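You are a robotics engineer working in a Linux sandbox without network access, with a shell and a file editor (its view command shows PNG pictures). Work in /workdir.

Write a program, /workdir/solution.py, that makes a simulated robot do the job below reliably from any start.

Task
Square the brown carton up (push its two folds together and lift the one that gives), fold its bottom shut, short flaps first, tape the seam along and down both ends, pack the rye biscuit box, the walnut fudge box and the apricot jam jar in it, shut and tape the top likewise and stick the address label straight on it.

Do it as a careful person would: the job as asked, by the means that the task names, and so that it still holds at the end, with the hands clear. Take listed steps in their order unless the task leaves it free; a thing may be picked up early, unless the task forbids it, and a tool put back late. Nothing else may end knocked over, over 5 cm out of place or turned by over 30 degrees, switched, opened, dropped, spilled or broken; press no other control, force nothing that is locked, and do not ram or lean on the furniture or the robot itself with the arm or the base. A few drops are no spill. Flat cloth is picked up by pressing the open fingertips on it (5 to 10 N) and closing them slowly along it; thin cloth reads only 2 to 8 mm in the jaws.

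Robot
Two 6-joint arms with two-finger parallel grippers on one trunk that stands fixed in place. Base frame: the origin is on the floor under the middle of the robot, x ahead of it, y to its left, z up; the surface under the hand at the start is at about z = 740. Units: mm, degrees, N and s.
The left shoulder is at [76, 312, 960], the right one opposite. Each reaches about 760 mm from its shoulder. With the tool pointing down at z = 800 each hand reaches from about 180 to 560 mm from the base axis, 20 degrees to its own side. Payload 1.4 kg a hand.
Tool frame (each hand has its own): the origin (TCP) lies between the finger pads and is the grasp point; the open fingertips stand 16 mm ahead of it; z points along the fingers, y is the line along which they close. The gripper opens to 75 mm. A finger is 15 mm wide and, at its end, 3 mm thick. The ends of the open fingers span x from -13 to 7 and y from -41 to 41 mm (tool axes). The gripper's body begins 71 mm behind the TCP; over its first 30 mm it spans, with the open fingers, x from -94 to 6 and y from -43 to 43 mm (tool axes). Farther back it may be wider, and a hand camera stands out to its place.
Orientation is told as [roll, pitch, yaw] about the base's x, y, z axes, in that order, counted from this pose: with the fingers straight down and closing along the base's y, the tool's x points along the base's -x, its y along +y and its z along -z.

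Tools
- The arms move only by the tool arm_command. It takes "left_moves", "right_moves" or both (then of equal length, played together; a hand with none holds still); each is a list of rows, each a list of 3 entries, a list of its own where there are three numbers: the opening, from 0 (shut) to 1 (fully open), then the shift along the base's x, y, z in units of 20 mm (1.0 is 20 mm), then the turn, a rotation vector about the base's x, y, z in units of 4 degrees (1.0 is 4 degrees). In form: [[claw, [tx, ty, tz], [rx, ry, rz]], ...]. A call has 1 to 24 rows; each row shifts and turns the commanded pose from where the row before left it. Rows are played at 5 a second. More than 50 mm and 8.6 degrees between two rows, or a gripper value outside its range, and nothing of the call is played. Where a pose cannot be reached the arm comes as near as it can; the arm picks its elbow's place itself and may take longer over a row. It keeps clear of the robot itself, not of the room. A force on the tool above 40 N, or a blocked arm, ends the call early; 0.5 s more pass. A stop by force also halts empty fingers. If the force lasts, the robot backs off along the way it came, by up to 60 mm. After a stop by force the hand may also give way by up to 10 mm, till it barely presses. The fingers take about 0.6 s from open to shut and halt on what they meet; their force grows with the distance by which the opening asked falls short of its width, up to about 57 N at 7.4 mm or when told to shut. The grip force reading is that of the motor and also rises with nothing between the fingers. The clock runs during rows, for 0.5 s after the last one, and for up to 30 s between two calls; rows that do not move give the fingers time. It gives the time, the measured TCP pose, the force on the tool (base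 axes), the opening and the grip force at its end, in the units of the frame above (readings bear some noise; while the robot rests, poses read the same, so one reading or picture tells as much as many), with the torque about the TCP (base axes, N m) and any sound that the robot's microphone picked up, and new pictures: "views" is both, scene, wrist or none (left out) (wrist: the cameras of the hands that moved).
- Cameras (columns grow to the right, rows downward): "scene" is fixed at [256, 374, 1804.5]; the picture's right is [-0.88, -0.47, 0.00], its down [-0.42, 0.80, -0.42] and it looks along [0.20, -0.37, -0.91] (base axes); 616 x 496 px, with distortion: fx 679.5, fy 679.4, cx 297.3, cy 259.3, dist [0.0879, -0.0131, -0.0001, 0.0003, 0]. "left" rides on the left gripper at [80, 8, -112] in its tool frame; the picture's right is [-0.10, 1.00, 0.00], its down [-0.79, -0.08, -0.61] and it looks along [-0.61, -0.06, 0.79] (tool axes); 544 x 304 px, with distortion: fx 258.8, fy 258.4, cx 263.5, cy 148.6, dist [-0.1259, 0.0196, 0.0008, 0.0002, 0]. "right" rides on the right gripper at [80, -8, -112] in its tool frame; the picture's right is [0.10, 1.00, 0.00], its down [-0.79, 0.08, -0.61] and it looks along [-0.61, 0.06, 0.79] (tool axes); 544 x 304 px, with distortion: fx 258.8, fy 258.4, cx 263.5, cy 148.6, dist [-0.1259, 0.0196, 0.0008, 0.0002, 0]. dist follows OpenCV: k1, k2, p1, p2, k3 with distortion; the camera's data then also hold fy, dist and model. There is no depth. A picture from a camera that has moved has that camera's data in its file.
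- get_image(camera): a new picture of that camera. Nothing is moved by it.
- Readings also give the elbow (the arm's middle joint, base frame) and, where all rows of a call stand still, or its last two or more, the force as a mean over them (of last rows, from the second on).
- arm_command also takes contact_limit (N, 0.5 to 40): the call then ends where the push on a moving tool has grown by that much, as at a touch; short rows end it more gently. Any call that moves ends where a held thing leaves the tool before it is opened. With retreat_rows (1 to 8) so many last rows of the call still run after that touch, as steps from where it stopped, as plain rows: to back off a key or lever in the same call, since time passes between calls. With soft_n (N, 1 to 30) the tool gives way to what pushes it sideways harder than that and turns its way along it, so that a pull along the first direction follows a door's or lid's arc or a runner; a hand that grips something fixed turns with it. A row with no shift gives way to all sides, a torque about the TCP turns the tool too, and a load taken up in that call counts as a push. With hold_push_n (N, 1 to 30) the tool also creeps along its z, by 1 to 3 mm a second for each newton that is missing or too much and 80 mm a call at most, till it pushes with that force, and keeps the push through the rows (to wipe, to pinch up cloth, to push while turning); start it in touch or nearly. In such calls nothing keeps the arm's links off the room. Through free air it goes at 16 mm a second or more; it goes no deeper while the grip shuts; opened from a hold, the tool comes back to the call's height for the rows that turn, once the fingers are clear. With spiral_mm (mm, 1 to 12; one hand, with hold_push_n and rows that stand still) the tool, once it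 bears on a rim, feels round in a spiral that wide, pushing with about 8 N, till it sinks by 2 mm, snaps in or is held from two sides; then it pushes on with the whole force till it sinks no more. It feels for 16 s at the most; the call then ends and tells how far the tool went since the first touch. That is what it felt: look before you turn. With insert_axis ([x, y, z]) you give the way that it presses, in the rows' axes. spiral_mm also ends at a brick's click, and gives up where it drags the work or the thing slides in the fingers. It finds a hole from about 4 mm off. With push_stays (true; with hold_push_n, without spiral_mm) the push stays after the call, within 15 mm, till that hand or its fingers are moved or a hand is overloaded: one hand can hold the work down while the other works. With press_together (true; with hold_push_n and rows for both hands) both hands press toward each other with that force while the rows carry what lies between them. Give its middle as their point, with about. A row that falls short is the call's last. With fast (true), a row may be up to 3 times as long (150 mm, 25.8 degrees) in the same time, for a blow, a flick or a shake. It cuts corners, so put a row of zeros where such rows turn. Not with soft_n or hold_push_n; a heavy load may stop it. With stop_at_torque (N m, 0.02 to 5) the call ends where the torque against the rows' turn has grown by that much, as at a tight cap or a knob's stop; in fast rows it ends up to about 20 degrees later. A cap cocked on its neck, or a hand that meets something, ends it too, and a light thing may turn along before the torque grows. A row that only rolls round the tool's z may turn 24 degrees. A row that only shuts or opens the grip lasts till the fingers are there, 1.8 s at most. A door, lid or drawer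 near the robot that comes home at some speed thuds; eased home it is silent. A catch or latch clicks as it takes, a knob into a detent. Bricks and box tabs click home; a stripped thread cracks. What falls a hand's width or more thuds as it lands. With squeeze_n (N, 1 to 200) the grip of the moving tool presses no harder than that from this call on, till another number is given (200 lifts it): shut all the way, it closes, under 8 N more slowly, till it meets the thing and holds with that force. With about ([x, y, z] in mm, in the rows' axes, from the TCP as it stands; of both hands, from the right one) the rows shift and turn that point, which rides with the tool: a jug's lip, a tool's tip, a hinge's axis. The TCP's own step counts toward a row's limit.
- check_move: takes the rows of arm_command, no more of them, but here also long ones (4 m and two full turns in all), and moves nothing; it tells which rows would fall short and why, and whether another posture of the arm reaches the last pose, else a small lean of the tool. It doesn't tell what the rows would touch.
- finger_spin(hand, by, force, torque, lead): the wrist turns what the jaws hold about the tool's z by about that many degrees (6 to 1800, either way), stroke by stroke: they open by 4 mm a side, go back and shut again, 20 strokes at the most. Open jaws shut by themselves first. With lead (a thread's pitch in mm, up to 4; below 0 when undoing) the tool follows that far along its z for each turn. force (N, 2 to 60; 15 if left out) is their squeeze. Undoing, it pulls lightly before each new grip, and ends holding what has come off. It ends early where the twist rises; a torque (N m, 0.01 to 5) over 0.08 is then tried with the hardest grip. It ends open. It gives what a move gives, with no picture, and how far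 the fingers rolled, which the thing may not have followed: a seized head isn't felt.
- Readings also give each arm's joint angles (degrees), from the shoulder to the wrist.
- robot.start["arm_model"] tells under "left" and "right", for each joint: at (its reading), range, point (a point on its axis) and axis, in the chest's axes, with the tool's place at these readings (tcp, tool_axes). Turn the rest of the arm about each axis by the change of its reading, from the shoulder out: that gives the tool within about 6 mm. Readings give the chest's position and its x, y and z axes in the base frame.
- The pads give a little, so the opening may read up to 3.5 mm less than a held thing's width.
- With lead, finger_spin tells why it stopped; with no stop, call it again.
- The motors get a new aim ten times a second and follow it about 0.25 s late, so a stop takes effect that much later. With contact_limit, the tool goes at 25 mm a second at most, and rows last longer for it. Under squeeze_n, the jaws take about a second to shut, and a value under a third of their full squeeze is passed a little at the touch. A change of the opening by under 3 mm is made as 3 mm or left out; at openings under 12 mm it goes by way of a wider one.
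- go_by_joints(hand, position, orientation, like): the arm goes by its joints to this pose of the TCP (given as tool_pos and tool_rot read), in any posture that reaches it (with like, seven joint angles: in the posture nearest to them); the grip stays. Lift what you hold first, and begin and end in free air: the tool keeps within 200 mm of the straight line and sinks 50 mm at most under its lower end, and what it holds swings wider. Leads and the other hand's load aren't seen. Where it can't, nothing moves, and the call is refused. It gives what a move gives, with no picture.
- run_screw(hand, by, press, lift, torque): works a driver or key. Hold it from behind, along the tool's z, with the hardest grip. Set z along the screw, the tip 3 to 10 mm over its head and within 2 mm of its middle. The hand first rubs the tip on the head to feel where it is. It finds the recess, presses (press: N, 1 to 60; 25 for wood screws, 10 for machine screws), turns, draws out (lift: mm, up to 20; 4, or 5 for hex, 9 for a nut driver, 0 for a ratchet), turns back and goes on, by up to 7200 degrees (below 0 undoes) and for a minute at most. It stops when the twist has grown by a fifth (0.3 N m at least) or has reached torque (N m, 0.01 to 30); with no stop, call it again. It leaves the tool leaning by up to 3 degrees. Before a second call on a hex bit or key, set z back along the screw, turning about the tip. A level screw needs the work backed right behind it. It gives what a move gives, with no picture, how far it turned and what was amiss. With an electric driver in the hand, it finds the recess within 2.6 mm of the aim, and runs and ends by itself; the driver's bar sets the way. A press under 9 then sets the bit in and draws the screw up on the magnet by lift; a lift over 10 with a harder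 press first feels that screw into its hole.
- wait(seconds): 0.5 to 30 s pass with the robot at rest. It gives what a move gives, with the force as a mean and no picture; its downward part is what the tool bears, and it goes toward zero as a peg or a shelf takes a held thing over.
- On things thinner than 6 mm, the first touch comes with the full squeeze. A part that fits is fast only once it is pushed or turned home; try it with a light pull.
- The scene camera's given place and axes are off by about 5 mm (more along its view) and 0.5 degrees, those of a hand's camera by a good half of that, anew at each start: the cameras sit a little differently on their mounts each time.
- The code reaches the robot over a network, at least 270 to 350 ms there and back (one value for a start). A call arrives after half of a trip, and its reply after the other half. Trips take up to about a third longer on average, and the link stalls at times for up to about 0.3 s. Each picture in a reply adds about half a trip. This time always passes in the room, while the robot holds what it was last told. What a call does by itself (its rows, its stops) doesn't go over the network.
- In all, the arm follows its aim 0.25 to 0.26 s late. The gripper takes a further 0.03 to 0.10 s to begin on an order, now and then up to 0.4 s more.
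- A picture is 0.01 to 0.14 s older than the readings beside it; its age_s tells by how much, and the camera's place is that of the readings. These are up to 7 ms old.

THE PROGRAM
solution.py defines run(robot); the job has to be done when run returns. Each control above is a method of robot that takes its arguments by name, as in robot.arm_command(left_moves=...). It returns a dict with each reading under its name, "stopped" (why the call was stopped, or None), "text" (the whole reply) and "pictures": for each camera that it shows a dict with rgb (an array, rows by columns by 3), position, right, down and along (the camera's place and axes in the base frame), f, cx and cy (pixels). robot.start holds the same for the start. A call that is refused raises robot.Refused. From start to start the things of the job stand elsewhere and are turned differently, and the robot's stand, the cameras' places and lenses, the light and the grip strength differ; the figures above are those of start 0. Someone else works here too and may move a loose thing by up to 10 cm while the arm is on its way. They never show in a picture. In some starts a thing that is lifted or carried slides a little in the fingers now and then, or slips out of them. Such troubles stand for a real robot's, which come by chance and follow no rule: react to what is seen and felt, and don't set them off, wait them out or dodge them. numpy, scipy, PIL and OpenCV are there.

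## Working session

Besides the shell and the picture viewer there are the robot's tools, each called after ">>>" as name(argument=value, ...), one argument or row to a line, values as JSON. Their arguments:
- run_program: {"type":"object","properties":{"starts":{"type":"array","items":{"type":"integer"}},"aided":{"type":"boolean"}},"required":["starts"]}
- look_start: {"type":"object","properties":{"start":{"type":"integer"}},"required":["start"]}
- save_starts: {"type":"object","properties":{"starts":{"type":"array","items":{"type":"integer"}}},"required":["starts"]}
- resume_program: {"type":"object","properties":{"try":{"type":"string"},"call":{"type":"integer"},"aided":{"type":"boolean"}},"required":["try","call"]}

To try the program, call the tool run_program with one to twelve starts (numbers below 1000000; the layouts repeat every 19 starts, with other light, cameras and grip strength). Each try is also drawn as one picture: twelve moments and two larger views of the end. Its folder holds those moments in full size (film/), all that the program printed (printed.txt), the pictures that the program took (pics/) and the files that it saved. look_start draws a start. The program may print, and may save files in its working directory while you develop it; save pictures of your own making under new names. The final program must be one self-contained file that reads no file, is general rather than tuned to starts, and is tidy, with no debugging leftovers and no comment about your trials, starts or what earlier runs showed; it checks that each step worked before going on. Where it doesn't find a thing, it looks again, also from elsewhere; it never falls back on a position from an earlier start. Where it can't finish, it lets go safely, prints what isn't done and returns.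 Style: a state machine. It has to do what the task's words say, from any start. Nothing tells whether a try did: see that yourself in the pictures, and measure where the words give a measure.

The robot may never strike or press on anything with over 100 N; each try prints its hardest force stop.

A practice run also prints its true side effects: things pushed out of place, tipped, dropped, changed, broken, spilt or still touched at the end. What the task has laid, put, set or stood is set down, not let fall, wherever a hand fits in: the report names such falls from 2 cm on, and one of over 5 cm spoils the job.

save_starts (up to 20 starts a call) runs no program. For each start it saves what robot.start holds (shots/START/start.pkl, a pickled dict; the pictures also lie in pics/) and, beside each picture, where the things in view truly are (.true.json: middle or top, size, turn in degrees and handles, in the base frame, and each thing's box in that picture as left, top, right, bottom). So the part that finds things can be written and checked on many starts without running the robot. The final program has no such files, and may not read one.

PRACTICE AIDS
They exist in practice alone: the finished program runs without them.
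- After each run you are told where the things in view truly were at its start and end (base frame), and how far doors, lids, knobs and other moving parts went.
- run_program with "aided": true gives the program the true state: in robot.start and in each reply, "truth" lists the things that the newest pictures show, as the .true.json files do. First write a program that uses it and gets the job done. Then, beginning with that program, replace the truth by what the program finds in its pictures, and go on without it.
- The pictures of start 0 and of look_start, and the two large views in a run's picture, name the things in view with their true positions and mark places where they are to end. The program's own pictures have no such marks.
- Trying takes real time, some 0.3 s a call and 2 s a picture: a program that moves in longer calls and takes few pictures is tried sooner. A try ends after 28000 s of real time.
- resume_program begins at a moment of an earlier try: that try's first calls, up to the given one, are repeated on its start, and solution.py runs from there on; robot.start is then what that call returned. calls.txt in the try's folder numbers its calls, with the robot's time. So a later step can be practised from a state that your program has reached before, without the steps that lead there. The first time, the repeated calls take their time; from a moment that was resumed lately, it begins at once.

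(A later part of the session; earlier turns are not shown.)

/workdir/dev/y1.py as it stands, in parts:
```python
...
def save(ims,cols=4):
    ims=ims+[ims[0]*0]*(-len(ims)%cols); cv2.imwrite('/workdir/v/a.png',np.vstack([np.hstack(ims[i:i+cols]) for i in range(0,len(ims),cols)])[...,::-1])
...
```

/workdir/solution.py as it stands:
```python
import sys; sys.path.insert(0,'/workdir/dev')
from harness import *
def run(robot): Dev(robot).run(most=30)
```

```bash
cd /workdir; cat runs/105_start36/printed.txt | cut -c1-220 | tail -22; tail -22 runs/105_start36/log.txt | cut -c1-200; echo; grep -n "overbend" runs/104_start23/log.txt | cut -c1-200; ls runs/105_start36 runs/105_start36/film
```

```text
 survey fl(-9,0) fe(-9,0) gu(-8,1) ry(-10,-1) wa(-10,-1) ap(-11,-1)
== 37 make_room bot (80s)
== 37 square bot (81s)
 [42] look flat ca ok true(405,118,-121) err(-10,1,0) s167/209 l90/121 r76/104
  shows lying carton 0.67
  shows flat carton 0.26
 [67] look lying c ok true(404,119,-123,28,0) err(-11,1,0,4,0) s156/229 l13/72 r46/74
== 67 overbend bot (136s)
== 77 stand_up bot (157s)
 [80] look lying c NO true(352,-6,-108,-,1) err(-40,0,-15,-,-1) s69/211 r0/101 s85/212 s79/214 r0/54
TROUBLE stand_up Trouble('the carton is not to be seen') st=j.state; j.step(); s.keep()
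 [81]  true(352,-6,-108,-,1)
52 square t142 |l (489,201,755) e(0,0,1) F(-4,3,5) g0 |r (283,-125,762) e(2,0,1) F(-1,0,1) g0 
53 square t145 |l (485,192,756) e(10,9,-4) F(-2,4,4) g0 |r (290,-116,761) e(-4,-4,-4) F(-3,-2,0) g0 
54 square t147 |l (486,193,756) e(1,0,1) F(6,3,6) g0 |r (287,-118,763) e(1,-1,1) F(-1,0,2) g0 
55 square t149 |l (486,193,756) e(2,-1,1) F(5,2,4) g0 |r (288,-116,763) e(2,-1,0) F(-2,-1,2) g0 
56 square t151 |l (486,193,756) e(2,0,0) F(6,1,5) g0 |r (288,-116,764) e(2,0,0) F(-1,-1,1) g0 
57 square t152 |l (484,191,756) e(14,12,-6) F(4,7,5) g0 |r (290,-115,765) e(-9,-9,-6) F(-3,-4,0) g0 
58 square t154 |l (482,186,757) e(32,30,-19) F(12,14,5) g0 |r (289,-113,767) e(-30,-22,-20) F(-4,-13,0) g0 
59 square t156 |l (481,182,756) e(45,43,-31) F(14,22,6) g0 |r (288,-110,781) e(-45,-33,-34) F(-13,-22,0) g0 
60 square t158 |l (480,180,756) e(52,51,-40) F(16,24,5) g0 |r (288,-108,783) e(-53,-38,-41) F(-15,-24,1) g0 
61 square t160 |l (484,185,756) e(33,29,-19) F(2,13,4) g0 |r (297,-91,841) e(-32,-21,-17) F(-9,-16,6) g0 
62 square t165 |l (485,190,756) e(11,6,-4) F(-1,2,5) g0 |r (368,20,912) e(-2,-1,5) F(-3,-3,3) g0 
63 square t170 |l (486,191,755) e(3,-3,0) F(5,0,5) g0 |r (294,-99,832) e(-2,0,1) F(-2,-1,2) g0 
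64 square t172 |r (289,-113,888) e(0,-2,-2) F(1,0,-1) g0 
68 overbend t177 |l (455,222,759) e(1,-2,-3) F(3,-1,-1) g0 |r (276,-56,863) e(0,-2,0) F(0,-1,0) g44 
69 overbend t178 |r (277,-55,833) e(0,-3,-1) F(0,0,0) g44 
71 overbend t185 |l (370,94,761) e(0,2,-5) F(4,0,-2) g0 |r (263,-79,901) e(2,-1,-2) F(0,1,-2) g44 
72 overbend t187 |r (273,-59,893) e(-1,-2,0) F(0,0,1) g44 
73 overbend t190 |l (409,153,840) e(0,-1,-5) F(0,0,-1) g0 
74 overbend t194 |l (269,518,950) e(-1,-2,-5) F(3,2,1) g75 
75 overbend t197 |r (310,-1,849) e(-2,-2,-2) F(-2,-2,1) g44 
77 overbend t206 |r (237,-119,952) e(1,-2,-2) F(-2,-1,-2) g44 
78 stand_up t210 |r (268,-41,945) e(1,-1,-1) F(-2,-2,-2) g75 

77:122 overbend t235 |l (441,333,760) e(1,-1,-1) F(3,0,-2) g0 |r (412,7,874) e(2,-3,1) F(-4,-2,1) g44 
78:123 overbend t236 |r (412,10,847) e(2,-2,2) F(-3,-2,1) g44 
79:125 overbend t243 |l (433,210,755) e(4,34,-6) F(0,19,18) g0 |r (406,-28,900) e(-1,-4,-2) F(3,0,3) g44 
80:126 overbend t245 |r (408,2,906) e(0,2,15) F(1,-4,18) g44 
81:127 overbend t248 |l (433,250,842) e(0,1,-2) F(1,-1,-2) g0 
82:128 overbend t251 |l (271,518,957) e(1,-2,2) F(1,0,-1) g75 
83:129 overbend t255 |r (415,80,867) e(2,11,17) F(-3,-3,14) g44 
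84:131 overbend t263 |r (406,-70,952) e(2,1,-1) F(-2,0,-1) g44 
runs/105_start36:
calls.txt
film
film.png
log.txt
pics
printed.txt
prog.py
solution.py
state_37.pkl
state_67.pkl
state_77.pkl
views.pkl

runs/105_start36/film:
00_0s.png
01_16s.png
02_31s.png
03_54s.png
04_75s.png
05_95s.png
06_111s.png
07_128s.png
08_156s.png
09_184s.png
10_206s.png
11_212s.png
```

```bash
cd /workdir; python -c "
from PIL import Image
ims=[Image.open('runs/105_start36/film/'+f) for f in ('08_156s.png','09_184s.png','10_206s.png')]
print(ims[0].size)
w,h=ims[0].size
o=Image.new('RGB',(w*2,h))
o.paste(ims[1],(0,0)); o.paste(ims[2],(w,0)); o.save('v/a.png')
"; sed -n 55,80p runs/104_start23/log.txt | cut -c1-160; grep -n "look\|==" runs/104_start23/printed.txt | cut -c1-150 | tail -14
```

```text
(640, 400)
91 square t188 |l (435,335,791) e(-1,-2,-1) F(3,1,-1) g0 
92 square t189 |r (421,-47,797) e(0,1,-2) F(1,1,-2) g0 
96 square t192 |l (437,339,769) e(0,-1,1) F(1,0,1) g0 |r (423,-48,772) e(2,1,1) F(-1,1,1) g0 
97 square t193 |l (437,339,759) e(1,0,2) F(0,-1,2) g0 |r (421,-48,763) e(1,0,0) F(-2,-1,0) g0 
98 square t194 |l (437,338,758) e(1,0,1) F(1,-1,1) g0 |r (422,-47,764) e(1,0,0) F(-2,-1,2) g0 
99 square t196 |l (432,327,757) e(-1,1,-2) F(2,2,-1) g0 |r (424,-35,766) e(2,0,-1) F(0,-1,0) g0 
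100 square t197 |l (431,317,761) e(0,2,-2) F(-1,0,1) g0 |r (426,-24,771) e(2,-2,-1) F(-1,-1,0) g0 
101 square t199 |l (434,337,768) e(-1,-1,-2) F(1,0,-1) g0 |r (422,-47,777) e(1,1,-1) F(1,0,-1) g0 
102 square t201 |l (435,337,789) e(-2,-1,-3) F(0,0,-2) g0 
103 square t202 |r (423,-47,798) e(2,0,-1) F(0,1,-2) g0 
107 square t205 |l (445,327,770) e(-1,-2,0) F(-3,-1,1) g0 |r (412,-56,771) e(1,1,1) F(0,0,0) g0 
108 square t206 |l (444,329,757) e(-2,-1,1) F(-2,-2,0) g0 |r (413,-56,763) e(1,0,3) F(-1,0,6) g0 
109 square t207 |l (445,329,756) e(-1,-1,1) F(-1,0,1) g0 |r (413,-56,762) e(1,0,4) F(-1,0,13) g0 
110 square t209 |l (443,317,757) e(-1,1,0) F(-2,0,1) g0 |r (412,-55,760) e(-2,-12,0) F(-1,-5,17) g0 
111 square t211 |l (444,315,758) e(3,9,-3) F(0,4,0) g0 |r (416,-46,761) e(-2,-15,-6) F(0,-4,2) g0 
112 square t213 |l (445,312,757) e(12,32,-17) F(3,16,0) g0 |r (416,-41,763) e(-8,-40,-26) F(-3,-16,0) g0 
113 square t215 |l (444,310,757) e(18,49,-29) F(0,22,1) g0 |r (417,-37,779) e(-8,-60,-42) F(-2,-23,0) g0 
114 square t216 |l (445,308,757) e(22,60,-38) F(0,28,2) g0 |r (417,-35,780) e(-9,-73,-54) F(2,-27,2) g0 
115 square t219 |l (445,313,757) e(13,33,-17) F(2,13,0) g0 |r (421,-18,836) e(-3,-40,-22) F(-3,-17,7) g0 
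116 square t224 |l (442,315,757) e(0,4,-3) F(0,2,-1) g0 |r (430,109,906) e(3,-5,1) F(-2,-6,0) g0 
117 square t228 |l (445,322,756) e(-1,0,1) F(-1,0,0) g0 |r (415,-30,829) e(1,-1,2) F(0,2,0) g0 
118 square t230 |r (415,-46,885) e(2,-2,-2) F(2,1,-2) g0 
122 overbend t235 |l (441,333,760) e(1,-1,-1) F(3,0,-2) g0 |r (412,7,874) e(2,-3,1) F(-4,-2,1) g44 
123 overbend t236 |r (412,10,847) e(2,-2,2) F(-3,-2,1) g44 
125 overbend t243 |l (433,210,755) e(4,34,-6) F(0,19,18) g0 |r (406,-28,900) e(-1,-4,-2) F(3,0,3) g44 
126 overbend t245 |r (408,2,906) e(0,2,15) F(1,-4,18) g44 
10: [79] look flat ca ok true(379,227,-91) err(13,-8,-1) s67/209 l18/126 r22/216 s139/181 s138/181 l73/141
11:== 79 square bot (100s)
12: [84] look flat ca ok true(379,227,-91) err(14,-7,-1) s152/191 l61/70 r80/115
13:== 90 square bot (111s)
14: [95] look flat ca ok true(379,227,-91) err(14,-6,-1) s153/190 l62/70 r78/113
15:== 101 square bot (120s)
16: [106] look flat ca ok true(383,219,-93) err(13,-6,-1) s145/189 l58/73 r87/117
19: [121] look lying c ok true(379,221,-92,38,-) err(12,-6,-1,1,-) s153/226 l0/44 r62/75
20:== 121 overbend bot (146s)
21:== 131 stand_up bot (166s)
22: [134] look lying c ok true(370,56,-94,78,0) err(8,-6,-1,0,5) s111/147 r81/148
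23:== 141 place_carton bot (184s)
24: [146] look bottom ok true(413,60,154,-14,0,-2,11,1) err(10,-7,-2,1,-2,2,0,1) s143/327 r88/184 l99/224
25:== 146 fold_short bot (190s)
```

View /workdir/v/a.png

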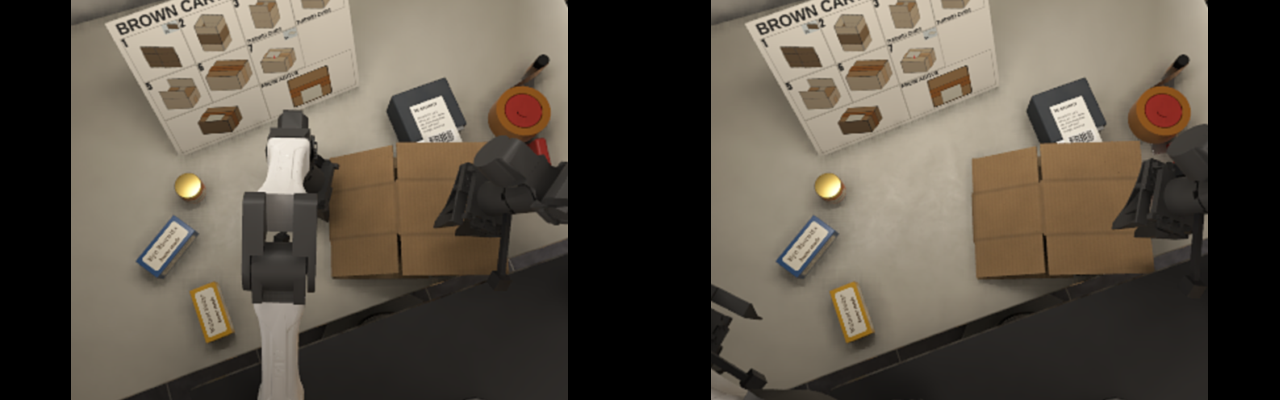

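```bash
cd /workdir; for r in 056 081 068 072 073; do echo "#### $r"; cat runs/${r}_start7/solution.py | grep -v "^import\|^from\|^sys" | cut -c1-230; done
```

```text
#### 056
def run(robot):
    b=Bot(robot); b.verb=200
    C,a,d,T=where(b); C[2]=922
    RH=frame(dirn(T+180,42),y=d); Hd=lambda z,s=75:tip(C+a*s+Z*z,RH,1)
    b.by('right',Z*10-d*12,v=8); b.by('right',-a*40,v=10); b.by('right',-Z*18,v=6); b.go(left=(b.pos('left')+Z*10+a*10,None,0),v=8); b.go(left=(Hd(14,80)[0]+d*22,RH,0),v=10); b.go(left=Hd(14,80),v=6); b.go(left=Hd(-6),v=5); b.show
    b.by('right',Z*60-d*40); b.swing(right=(V(300,-472,880),D,.7)); C,a,d,T=where(b); C[2]=922
    b.mv('right',V(300,-472,768),v=12); b.jaw('right',0)
    c=V(424,-447,0); b.by('right',V(0,0,20),v=10)
    b.path(right=[(c+rot(Z,x)@(V(300,-472,788)-c),rot(Z,x)@D) for x in range(0,56,5)]); b.by('right',V(0,0,-20),v=6); b.jaw('right',.7); b.by('right',V(0,0,90)); b.img(); g=b.T['red tape gun']
    Rg=rot(Z,g['yaw']); o=V(*g['centre'])+Rg@V(141.5,-50.5,0)
    R=Rg@rot(Z,-180)@D; p=o+Rg@V(-175,33.5,-5)
    b.path(right=[(p+V(0,0,90),Rg@rot(Z,x)@D) for x in (-60,-120,-180)],w=8)
    b.mv('right',p,v=12); b.jaw('right',0); b.by('right',V(0,0,170),v=15)
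    W=tool(a,C-a*150+Z*30,0); b.swing(right=W); b.img('left'); b.show(); print(where(b),b.T['red tape gun'],b.last['right_tool_rot'],to_rpy(W[1]))
#### 081
def run(robot):
    b=Bot(robot); b.verb=200; E=Dev(b); k=E.k; rep=E.rep
    g=b.T['red tape gun']; Rg=rot(Z,g['yaw']); o=V(*g['centre'])+Rg@V(141.5,-50.5,0)
    R=Rg@rot(Z,-180)@D; p=o+Rg@V(-175,33.5,-5)
    b.swing(right=(p+Z*90,R,.7)); b.mv('right',p,v=12); b.jaw('right',0,squeeze_n=200); b.by('right',V(0,0,170),v=15)
    b.swing(right=tool(k.a,k.at(-150,0,30),0)); b.S.update(C=k.C,a=k.a,ge=np.zeros(3),gR=np.eye(3)); g=Gun(b,k.C,k.a); a=k.a; d=k.d; C=k.C
    g.learn(-140,-45,0); print(g.e@k.M,rv(g.dR)@k.M)
    g.run([(-116,-50,0,0,0),(-116,-50,0,7,0),(-116,-25,0,6,2),(-116,0,0,5,2),(-112,25,0,2,1),(-95,28,0,2,0),(-85,15,0,2,-6),(-50,14,0,2,-8),(-15,14,0,2,-8)])
    b.img('left')
    b.by('left',Z*90+a*10,v=10); b.by('left',a*30+Z*10+d*20); b.sync('left')
    R=frame(U(-Z-d*.7-a*.36),x=a); t=lambda z:tip(C+a*20+d*55+Z*z,R,0)
    b.path(left=[(b.pos('left')+d*50,R,0),t(40)]); e=t(40)[0]-b.pos('left'); print(e)
    b.go(left=(t(8)[0]+e,R),v=8); b.show()
    p,Rr=strained('left',t(3)[0],R,[(-14*Z,C+a*20+d*55)]); b.go(left=(p+e,Rr,0),v=5,w=2); b.show(); g.st('hold2')
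    g.run([(20,14,15,1,-7),(55,14,35,1,-7),(85,14,55,1,-6),(104,14,65,0,-3),(135,-5,70),(135,-30,70),(116,-35,70,-4,0),(116,-65,70,-5,0),(116,-62,58,-4,0),(117,-60,48,-3,0),(118,-58,38,-3,0),(120,-56,30,-3,0),(170,-50,30)])
    b.go(right=g.pose(170,60,20)); b.by('left',Z*60+d*40); b.go(right=g.pose(60,90,0,o=-60))
    Rg=rot(Z,54); R=Rg@rot(Z,-180)@D; p=o+Rg@V(-175,33.5,-5)
    b.swing(right=(p+Z*170,R,0)); b.mv('right',p+Z*20,v=15); b.mv('right',p+Z*2,v=6); b.show(); b.jaw('right',.7); b.by('right',Z*120)
    b.swing(right=lookat('right',C-a*200-d*120+Z*60,C-a*100-Z*30),left=lookat('left',C+a*190+d*100+Z*110,C+a*100-Z*30)); b.img('left'); b.img('right'); b.swing(left=(V(330,400,960),D,1),right=(V(330,-400,980),D,1)); b.img(); b.wai
#### 068
def run(robot):
    b=Bot(robot); b.verb=200
    C,a,d,T=where(b); C[2]=0; b.sync('right'); F=18
    def rep(tag):
        b.img(); c=V(*b.T['brown carton']['centre']); M=np.c_[np.cross(Z,d),d,Z]
        if 'inside' in b.fresh: u=(V(*b.T['inside']['top'])-c)@M; u='%.0f'%np.degrees(np.arctan2(u[0],-u[2]))+I(u)
        else: u=''
        print(b.n,tag,I(b.F('left')@M),I(b.F('right')@M),'span %.0f'%((b.pos('left')-b.pos('right'))@d),I((c-C)@M),u)
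    C1=V(420,10,0); a1=az(150); d1=rot(Z,-90)@a1
    for G0,zh,G1,k in ((C+a*45+Z*860,945,C1-a1*29+Z*886,-1),(C1+a1*8+Z*843,900,C1+Z*836,-1)):
        up=lambda G,z:V(G[0],G[1],z)
        b.swing(**pivot(G0+Z*100,d,40,0)); b.go(**pivot(G0,d,25,0),v=15); e={h:b.cmd[h][0]-b.pos(h) for h in HANDS}
        E=lambda *x:{h:(w[0]+e[h],*w[1:]) for h,w in pivot(*x).items()}
        b.go(**E(G0,d,0,0),v=6); b.go(**E(G0,d,0,F),v=5,w=2); rep('grip')
        b.go(**E(up(G0,zh),d,0,F,.45),v=6); rep('up'); C,a,d=C1,a1,d1
        b.go(**E(up(G1+a*30,zh),d,0,F,.45),v=10); rep('moved')
        b.go(**E(G1,d,0,F),v=6); rep('down')
        b.go(**E(G1,d,0,0),v=8); b.go(**E(G1,d,25,0),v=8); rep('off')
    b.go(**E(up(G1,980),d,40,0)); b.img(); b.angles()
#### 072
def inside(b):
    t=b.T['inside']; return V(*t['top'][:2],848),az(t['yaw'])
def run(robot):
    b=Bot(robot); b.verb=300; h='left'; b.strict=False
    def rep(tag,nm):
        b.img(); C,a=inside(b); M=np.c_[a,rot(Z,-90)@a,Z]; t=b.T[nm]; C0=C*[1,1,0]
        print(b.n,tag,'tcp',I((b.pos(h)-C0)@M),'e',I((b.pos(h)-b.cmd[h][0])@M),'F',I(b.F(h)@M),'g %.0f'%b.gap(h),'thing',I((V(*t['centre'])-C0)@M),t['yaw'],t['tilt'],nm in b.fresh,'box',I(C),b.T['inside']['yaw'])
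    for nm,L,o,tl in (('rye biscuit box',115,27,12),('walnut fudge box',105,-37,-12),('apricot jam jar',20,0,0)):
        for k in range(3):
            b.img(); C,a=inside(b); t=b.T[nm]; y=t['yaw']+180 if tl else -10; P=80 if tl else 52
            p,R=pickpose(t['centre'],y,P,L/2-15,768 if tl else 772)
            b.swing(left=(p+Z*90,R,1)); e=b.cmd[h][0]-b.pos(h); b.mv(h,p+e+Z*40,v=15); e=b.cmd[h][0]-b.pos(h); b.mv(h,p+e,v=10)
            b.jaw(h,0,squeeze_n=30); b.by(h,Z*100,v=15)
            if b.gap(h)>40 and not b.last['stopped']: break
            print('lost',b.last['text'][-400:]); b.jaw(h,1); b.swing(left=(V(330,400,960),D,1))
        b.mv(h,V(*p[:2],975),frame(dirn(y,min(P,74)),y=az(y+90)))
        W=((-5,985,72,0),(-5,950,78,0),(-8,900,80,.3),(-12,860,80,.6),(-16,820,80,1),(-16,784,80,1)) if tl else [(s,z,P,0) for s,z in ((-30,975),(-35,910),(-45,870),(-58,835),(-62,810),(-62,782))]
        W=[inpose(C,a,s,o*k,z,pit,tl*k) for s,z,pit,k in W]
        b.swing(left=W[0]); e=(b.cmd[h][0]-b.pos(h)); W=[(p+e,R) for p,R in W]
        if tl: b.path(left=W,v=12)
        else:
            for w in W: b.go(left=w,v=10); rep('',nm)
        b.mv(h,g=(b.gap(h)+10)/75,hold=3); rep('open',nm)
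        b.path(left=W[::-1],v=15)
        b.swing(left=(V(330,400,960),D,1)); rep('out',nm); b.angles()
    b.wait(.5)
#### 073
def inside(b):
    t=b.T['inside']; return V(*t['top'][:2],848),az(t['yaw'])
def run(robot):
    b=Bot(robot); b.verb=300; h='left'; print(b.T['rye biscuit box']['centre'],b.T['walnut fudge box']['centre'])
    def rep(tag,nm):
        b.img(); C,a=inside(b); M=np.c_[a,rot(Z,-90)@a,Z]; t=b.T[nm]; C0=C*[1,1,0]
        print(b.n,tag,'tcp',I((b.pos(h)-C0)@M),'e',I((b.pos(h)-b.cmd[h][0])@M),'F',I(b.F(h)@M),'g %.0f'%b.gap(h),'thing',I((V(*t['centre'])-C0)@M),t['yaw'],t['tilt'],nm in b.fresh,'box',I(C),b.T['inside']['yaw'])
    for nm,L,o,tl in (('apricot jam jar',20,-6,0),):
        for k in range(3):
            b.img(); C,a=inside(b); t=b.T[nm]; y=t['yaw']+180 if tl else -10; P=80 if tl else 54
            p,R=pickpose(t['centre'],y,P,L/2-15,768 if tl else 772)
            b.swing(left=(p+Z*90,R,1)); e=b.cmd[h][0]-b.pos(h); b.mv(h,p+e+Z*40,v=15); e=b.cmd[h][0]-b.pos(h); b.mv(h,p+e,v=10)
            b.jaw(h,0,squeeze_n=30); b.by(h,Z*100,v=15)
            if b.gap(h)>40 and not b.last['stopped']: break
            print('lost',b.last['text'][-400:]); b.jaw(h,1); b.swing(left=(V(330,400,960),D,1))
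        b.mv(h,V(*p[:2],975),frame(dirn(y,min(P,74)),y=az(y+90)))
        W=((-5,985,72,0),(-5,950,78,0),(-8,900,80,.3),(-12,860,80,.6),(-16,820,80,1),(-16,784,80,1)) if tl else ((-40,975,60,1),(-42,930,60,1),(-62,905,60,1),(-64,860,59,1),(-64,820,55,1),(-64,781,53,1))
        W=[inpose(C,a,s,o*k,z,pit,tl*k) for s,z,pit,k in W]
        b.swing(left=W[0]); e=(b.cmd[h][0]-b.pos(h)); W=[(p+e,R) for p,R in W]
        if tl: b.path(left=W,v=12)
        else:
            for w in W: b.go(left=w,v=10); rep('',nm)
        b.mv(h,g=(b.gap(h)+10)/75,hold=3); rep('open',nm)
        b.path(left=W[::-1],v=15)
        b.swing(left=(V(330,400,960),D,1)); rep('out',nm); b.angles()
    b.wait(.5)
```

```bash
cd /workdir; cat dev/dry.py; cat dev/fake.py; cat dev/ed.py
```

```text
from y8 import *
# dry run of the moves with the truth for eyes
def dry(n,until,verbose=False):
    j=laid(n); start=j.world['flat carton']; r=j.arms.robot; j.parks={h:j.choose_park(h) for h in HANDS}; j.settled=True; j.state='make_room'; j.park(*HANDS); out=[]
    j.fold_gives=lambda s,h:[j.arms.together([s.beside(7,h),s.squeezed(9,30,h),s.squeezed(32,16,h)])]; j.shows=lambda a,b,v:1*(a!='flat carton'); j.look=lambda *a,**k:True; j.shots=lambda *a:[]; j.world.shoot=lambda c:None; j.arms.gap=lambda h:max(r.r[h+'_finger_gap'],2.5); w=[None]
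    def hook(x):
        A=j.arms; old=A.reply; A.reply=x; st={h:A.pose(h) for h in HANDS}; A.reply=old; B={k:b for k,b in things(j).items() if 'carton' not in k and k not in RIM and not (k=='gun' and 'gun' in j.state)}
        ld=A.load['right']; s,c=rate(j,[st],B,ld); A.load['right']=ld; w[0]=[min(w[0][0],(s[0],*s[2:],r.rows)),min(w[0][1],(c[0],*c[2:],r.rows))]
    r.hook=hook
    for _ in range(40):
        if j.state=='done' or j.state in until: break
        st=j.state; w[0]=[(99,),(99,)]; t=time.time()
        try: j.step()
        except Trouble as e: out.append(f'{st} TROUBLE {e}'); break
        if verbose or w[0][0][0]<2 or w[0][1][0]<3: out.append(f'{st}:{w[0][0]}{w[0][1]}')
    out.append(I(j.world['flat carton']-start)); return j,out
if __name__=='__main__':
    for n in eval(sys.argv[1]):
        j,o=dry(n,sys.argv[2:]); print(n,j.place,j.arms.robot.rows,*o)
"""a robot that does as told, for dry runs"""
import pickle,numpy as np
from scipy.spatial.transform import Rotation as Rot
class Fake:
    class Refused(Exception): pass
    def __init__(s,n,pic=None):
        s.start=pickle.load(open(f'/workdir/shots/{n}/start.pkl','rb')); s.r=dict(s.start); s.r['text']=''; s.pic=pic; s.rows=0; s.calls=0; s.hook=None
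    def arm_command(s,**kw):
        s.r=dict(s.r); s.calls+=1; n=max(len(kw.get(h+'_moves',[])) for h in ('left','right')); assert 1<=n<=24
        for i in range(n):
            for h in ('left','right'):
                if h+'_moves' not in kw: continue
                g,t,w=kw[h+'_moves'][i]; assert 0<=g<=1 and np.linalg.norm(t)<=2.5 and np.linalg.norm(w)<=2.15,(g,t,w)
                s.r[h+'_tool_pos']=np.array(s.r[h+'_tool_pos'])+20*np.array(t); s.r[h+'_finger_gap']=75*g
                s.r[h+'_tool_rot']=(Rot.from_rotvec(np.radians(4*np.array(w)))*Rot.from_euler('xyz',s.r[h+'_tool_rot'],degrees=True)).as_euler('xyz',degrees=True)
            s.rows+=1
            if s.hook: s.hook(s.r)
        return s.r
    def wait(s,seconds): return s.r
    def get_image(s,camera): return {'pictures':{camera:s.start['pictures'][camera]}}
def sub(f,a,b,n=1):
    f='/workdir/src/'+{'a':'a_arms','b':'b_eyes','c':'c_poses','d':'d_job'}[f]+'.py'; s=open(f).read(); assert s.count(a)>=1,(f,a); open(f,'w').write(s.replace(a,b,n))
def between(f,a,b,new):
    f='/workdir/src/'+{'a':'a_arms','b':'b_eyes','c':'c_poses','d':'d_job'}[f]+'.py'; s=open(f).read(); i=s.index(a); k=s.index(b,i) if b else len(s); open(f,'w').write(s[:i]+new+s[k:])
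```

```bash
cd /workdir; grep -v survey runs/105_start14/log.txt | cut -c1-150 | head -50; cut -c1-200 runs/105_start14/printed.txt; grep make_room runs/105_start1/log.txt | cut -c1-150;  grep "look flat" runs/105_start1/printed.txt | cut -c1-100
```

```text
41 push_asid t130 |l (349,177,824) e(0,-2,-2) F(0,0,-1) g0 
42 push_asid t131 |l (349,178,775) e(1,-2,0) F(-1,-1,1) g0 
44 push_asid t138 |l (339,258,845) e(1,-2,-1) F(1,0,-1) g0 
45 push_asid t140 |l (335,329,903) e(2,-1,-2) F(-2,0,0) g75 
48 make_room t148 |l (346,101,798) e(-1,-3,2) F(0,0,1) g0 
49 make_room t152 |r (348,-65,800) e(2,3,2) F(0,0,1) g0 
50 make_room t155 |l (348,105,763) e(-1,-10,7) F(2,0,18) g0 |r (345,-71,765) e(2,8,8) F(2,1,14) g0 
51 make_room t158 |l (346,103,764) e(-2,-4,6) F(0,4,20) g0 |r (393,-68,765) e(-32,-8,10) F(-7,-4,8) g0 
52 make_room t161 |l (346,105,851) e(-1,-3,-3) F(1,0,-2) g0 |r (398,-61,854) e(1,0,-2) F(3,2,-1) g0 
56 make_room t169 |l (332,96,795) e(2,0,-2) F(0,1,1) g0 
57 make_room t171 |r (372,-72,798) e(-1,-2,0) F(2,2,-1) g0 
58 make_room t173 |l (328,99,764) e(3,-6,4) F(0,0,10) g0 |r (374,-72,765) e(-3,4,7) F(0,0,14) g0 
59 make_room t176 |l (339,110,764) e(-8,-15,6) F(-1,-4,14) g0 |r (404,-53,765) e(-22,-13,7) F(-6,-6,10) g0 
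60 make_room t180 |l (357,113,855) e(1,-1,-3) F(-2,0,-1) g0 |r (405,-50,854) e(1,1,-3) F(4,2,0) g0 
64 square t184 |l (306,200,792) e(2,-2,-1) F(2,0,-2) g0 
65 square t187 |r (406,-167,808) e(16,12,14) F(4,6,4) g0 
69 square t190 |l (305,201,776) e(0,0,0) F(0,0,-1) g0 |r (402,-160,811) e(0,0,0) F(-4,-1,6) g0 
 survey fl(8,1) fe(6,-2) gu(4,1) ry(10,0) wa(10,1) ap(10,-1)
== 40 make_room bot (81s)
== 40 push_aside bot (92s)
 [47] look rye bis ok true(324,314,-173) err(9,-1,0) l31/44 s24/51
 [47] look walnut  ok true(223,294,-80) err(9,2,0) l3/3 s41/41
 [47] look apricot ok true(456,313,-113) err(9,-1,0) l32/36 s10/15
== 47 make_room bot (107s)
 [55] look flat ca ok true(346,83,-82) err(9,-4,0) s115/176 l67/82 r67/87
== 55 make_room bot (127s)
 [63] look flat ca ok true(362,97,-77) err(9,-4,0) s116/181 l70/86 r76/84
== 63 make_room bot (145s)
== 63 square bot (145s)
 [68] look flat ca ok true(362,97,-77) err(9,-4,0) s50/106 l78/105 r76/141
   [69] ['stopped in row 3 (right hand): the force on the tool passed its limit at 46 N (the readings are from after the']
TROUBLE square Blocked('stopped in row 3 (right hand): the force on the tool passed its limit at 46 N (the readings are from after the stop); the commanded pose is now the measured one') touched = sel
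 [70]  true(362,97,-77)
45 make_room t143 |l (336,133,798) e(-1,0,2) F(2,0,-1) g0 
46 make_room t148 |r (260,-19,801) e(2,-1,0) F(2,0,1) g0 
47 make_room t151 |l (337,133,763) e(-3,-4,6) F(3,0,13) g0 |r (258,-21,769) e(-2,9,11) F(-2,-2,10) g0 
48 make_room t154 |l (352,172,763) e(0,-19,7) F(0,-5,12) g0 |r (305,5,770) e(-18,-2,11) F(-5,-2,6) g0 
49 make_room t158 |l (345,171,854) e(0,-1,0) F(-1,1,-1) g0 |r (305,5,861) e(-1,0,0) F(1,0,-2) g0 
53 make_room t164 |l (349,167,799) e(0,0,3) F(0,1,1) g0 
54 make_room t166 |r (309,-1,798) e(-1,0,0) F(2,2,-1) g0 
55 make_room t169 |l (350,167,763) e(-2,-4,6) F(3,0,17) g0 |r (309,-3,767) e(1,11,10) F(0,-1,19) g0 
56 make_room t172 |l (378,210,763) e(-18,-14,9) F(-5,-3,10) g0 |r (333,38,768) e(-18,-6,7) F(-6,-8,15) g0 
57 make_room t175 |l (397,203,852) e(-1,0,-2) F(1,1,-2) g0 |r (338,43,856) e(0,0,-2) F(-1,-1,-2) g0 
 [52] look flat ca ok true(359,140,-110) err(5,0,0) s120/223 l68/78 r73/102
 [60] look flat ca ok true(389,178,-113) err(5,-1,-1) s124/203 l66/79 r71/82
 [65] look flat ca ok true(389,178,-113) err(6,0,-1) s146/220 l96/158 r79/113
```

```bash
cd /workdir/dev; cat y8.py | cut -c1-260; cat plan.py | cut -c1-260
```

```text
from y1 import *
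PART=['tip']*2+['fing']*14+['body']*9+['neck']*3+['stalk']*3+['cam']
def rate(j,steps,blocks,load=()):
    """least slack and clearance, with the part"""
    A=j.arms; A.load['right']=load; worst=[(99,)]*2
    for i,st in enumerate(steps):
        for h,p in st.items():
            q,s=solve(h,p.p,p.R); o=st.get(OTHER[h],Pose(vec(250,-560*SIDE[h],955),DOWN,1))
            m,r=balls(h,q,p.grip,A.load[h]); m2,r2=balls(OTHER[h],solve(OTHER[h],o.p,o.R)[0],o.grip,A.load[OTHER[h]])
            c={'arm':(norm(m[0][:,None]-m2[0])-r2).min(1)-r,'body':distances(m[0],BODY)-r,'table':np.where(np.arange(len(r))<6,99,m[0][:,2]-740-r)}
            for k,b in blocks.items(): c[k]=distances(m[0],b)-r
            names=PART+['gun']*len(A.load[h])+['wrist']*3+['fore']*7+['upper']*7
            worst[0]=min(worst[0],(round(s),i,h[0],int(np.minimum(q-LIMITS[:,0],LIMITS[:,1]-q).argmin())+1))
            for k,v in c.items(): worst[1]=min(worst[1],(round(v.min()),i,h[0],names[v.argmin()],k[:6]))
    A.load['right']=(); return worst
def things(j,*but): return {**{k:MODELS[k](*j.world[k]) for k in j.world.things if k not in but},'leaflet':j.world.fixed}
if __name__=='__main__':
  for n in range(19):
    j=laid(n); W=j.world; x,y,yaw=W['flat carton']; B=things(j,'flat carton'); s=Sleeve(x,y,yaw); S=np.clip(y+100-40,0,150)
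    st=[s.squeezed(a,f) for a,f in ((2,0),(2,12),(10,12),(22,6),(45,3))]+[{'left':s.left(S-100,6),'right':s.astride(90,S)},{'right':s.astride(135,S,8)}]
    H=s.origin+s.v*(15-53)+s.u*(S+13)+Z*153
    print(n,W['flat carton'],rate(j,st,B),'|',rate(j,[{'right':flap_pinch(H,yaw+90,45,1)},{'right':flap_pinch(H-Z*35-s.v*16,yaw+90,45,1)},{'right':flap_pinch(H-Z*12-s.v*39,yaw+90,45,1)}],B),H)
from y8 import *
def plan(j,extra=()):
    im=np.full((330,480,3),255,np.uint8); px=lambda p:(int(240-p[1]*.4),int(340-p[0]*.4))
    signs=np.array([(i,k,l) for i in (1,-1) for k in (1,-1) for l in (1,-1)])
    for b in j.world.blocks()+BODY+list(extra):
        cv2.polylines(im,[cv2.convexHull(np.array([px(p) for p in b.mid+(signs*b.half)@b.axes.T]))],True,(160,90,0) if b.stuff=='card' else (0,0,0))
    cv2.line(im,px((j.table_edge(),600)),px((j.table_edge(),-600)),(255,0,0)); return im
if __name__=='__main__': save([plan(laid(n)) for n in eval(sys.argv[1])],2)
```

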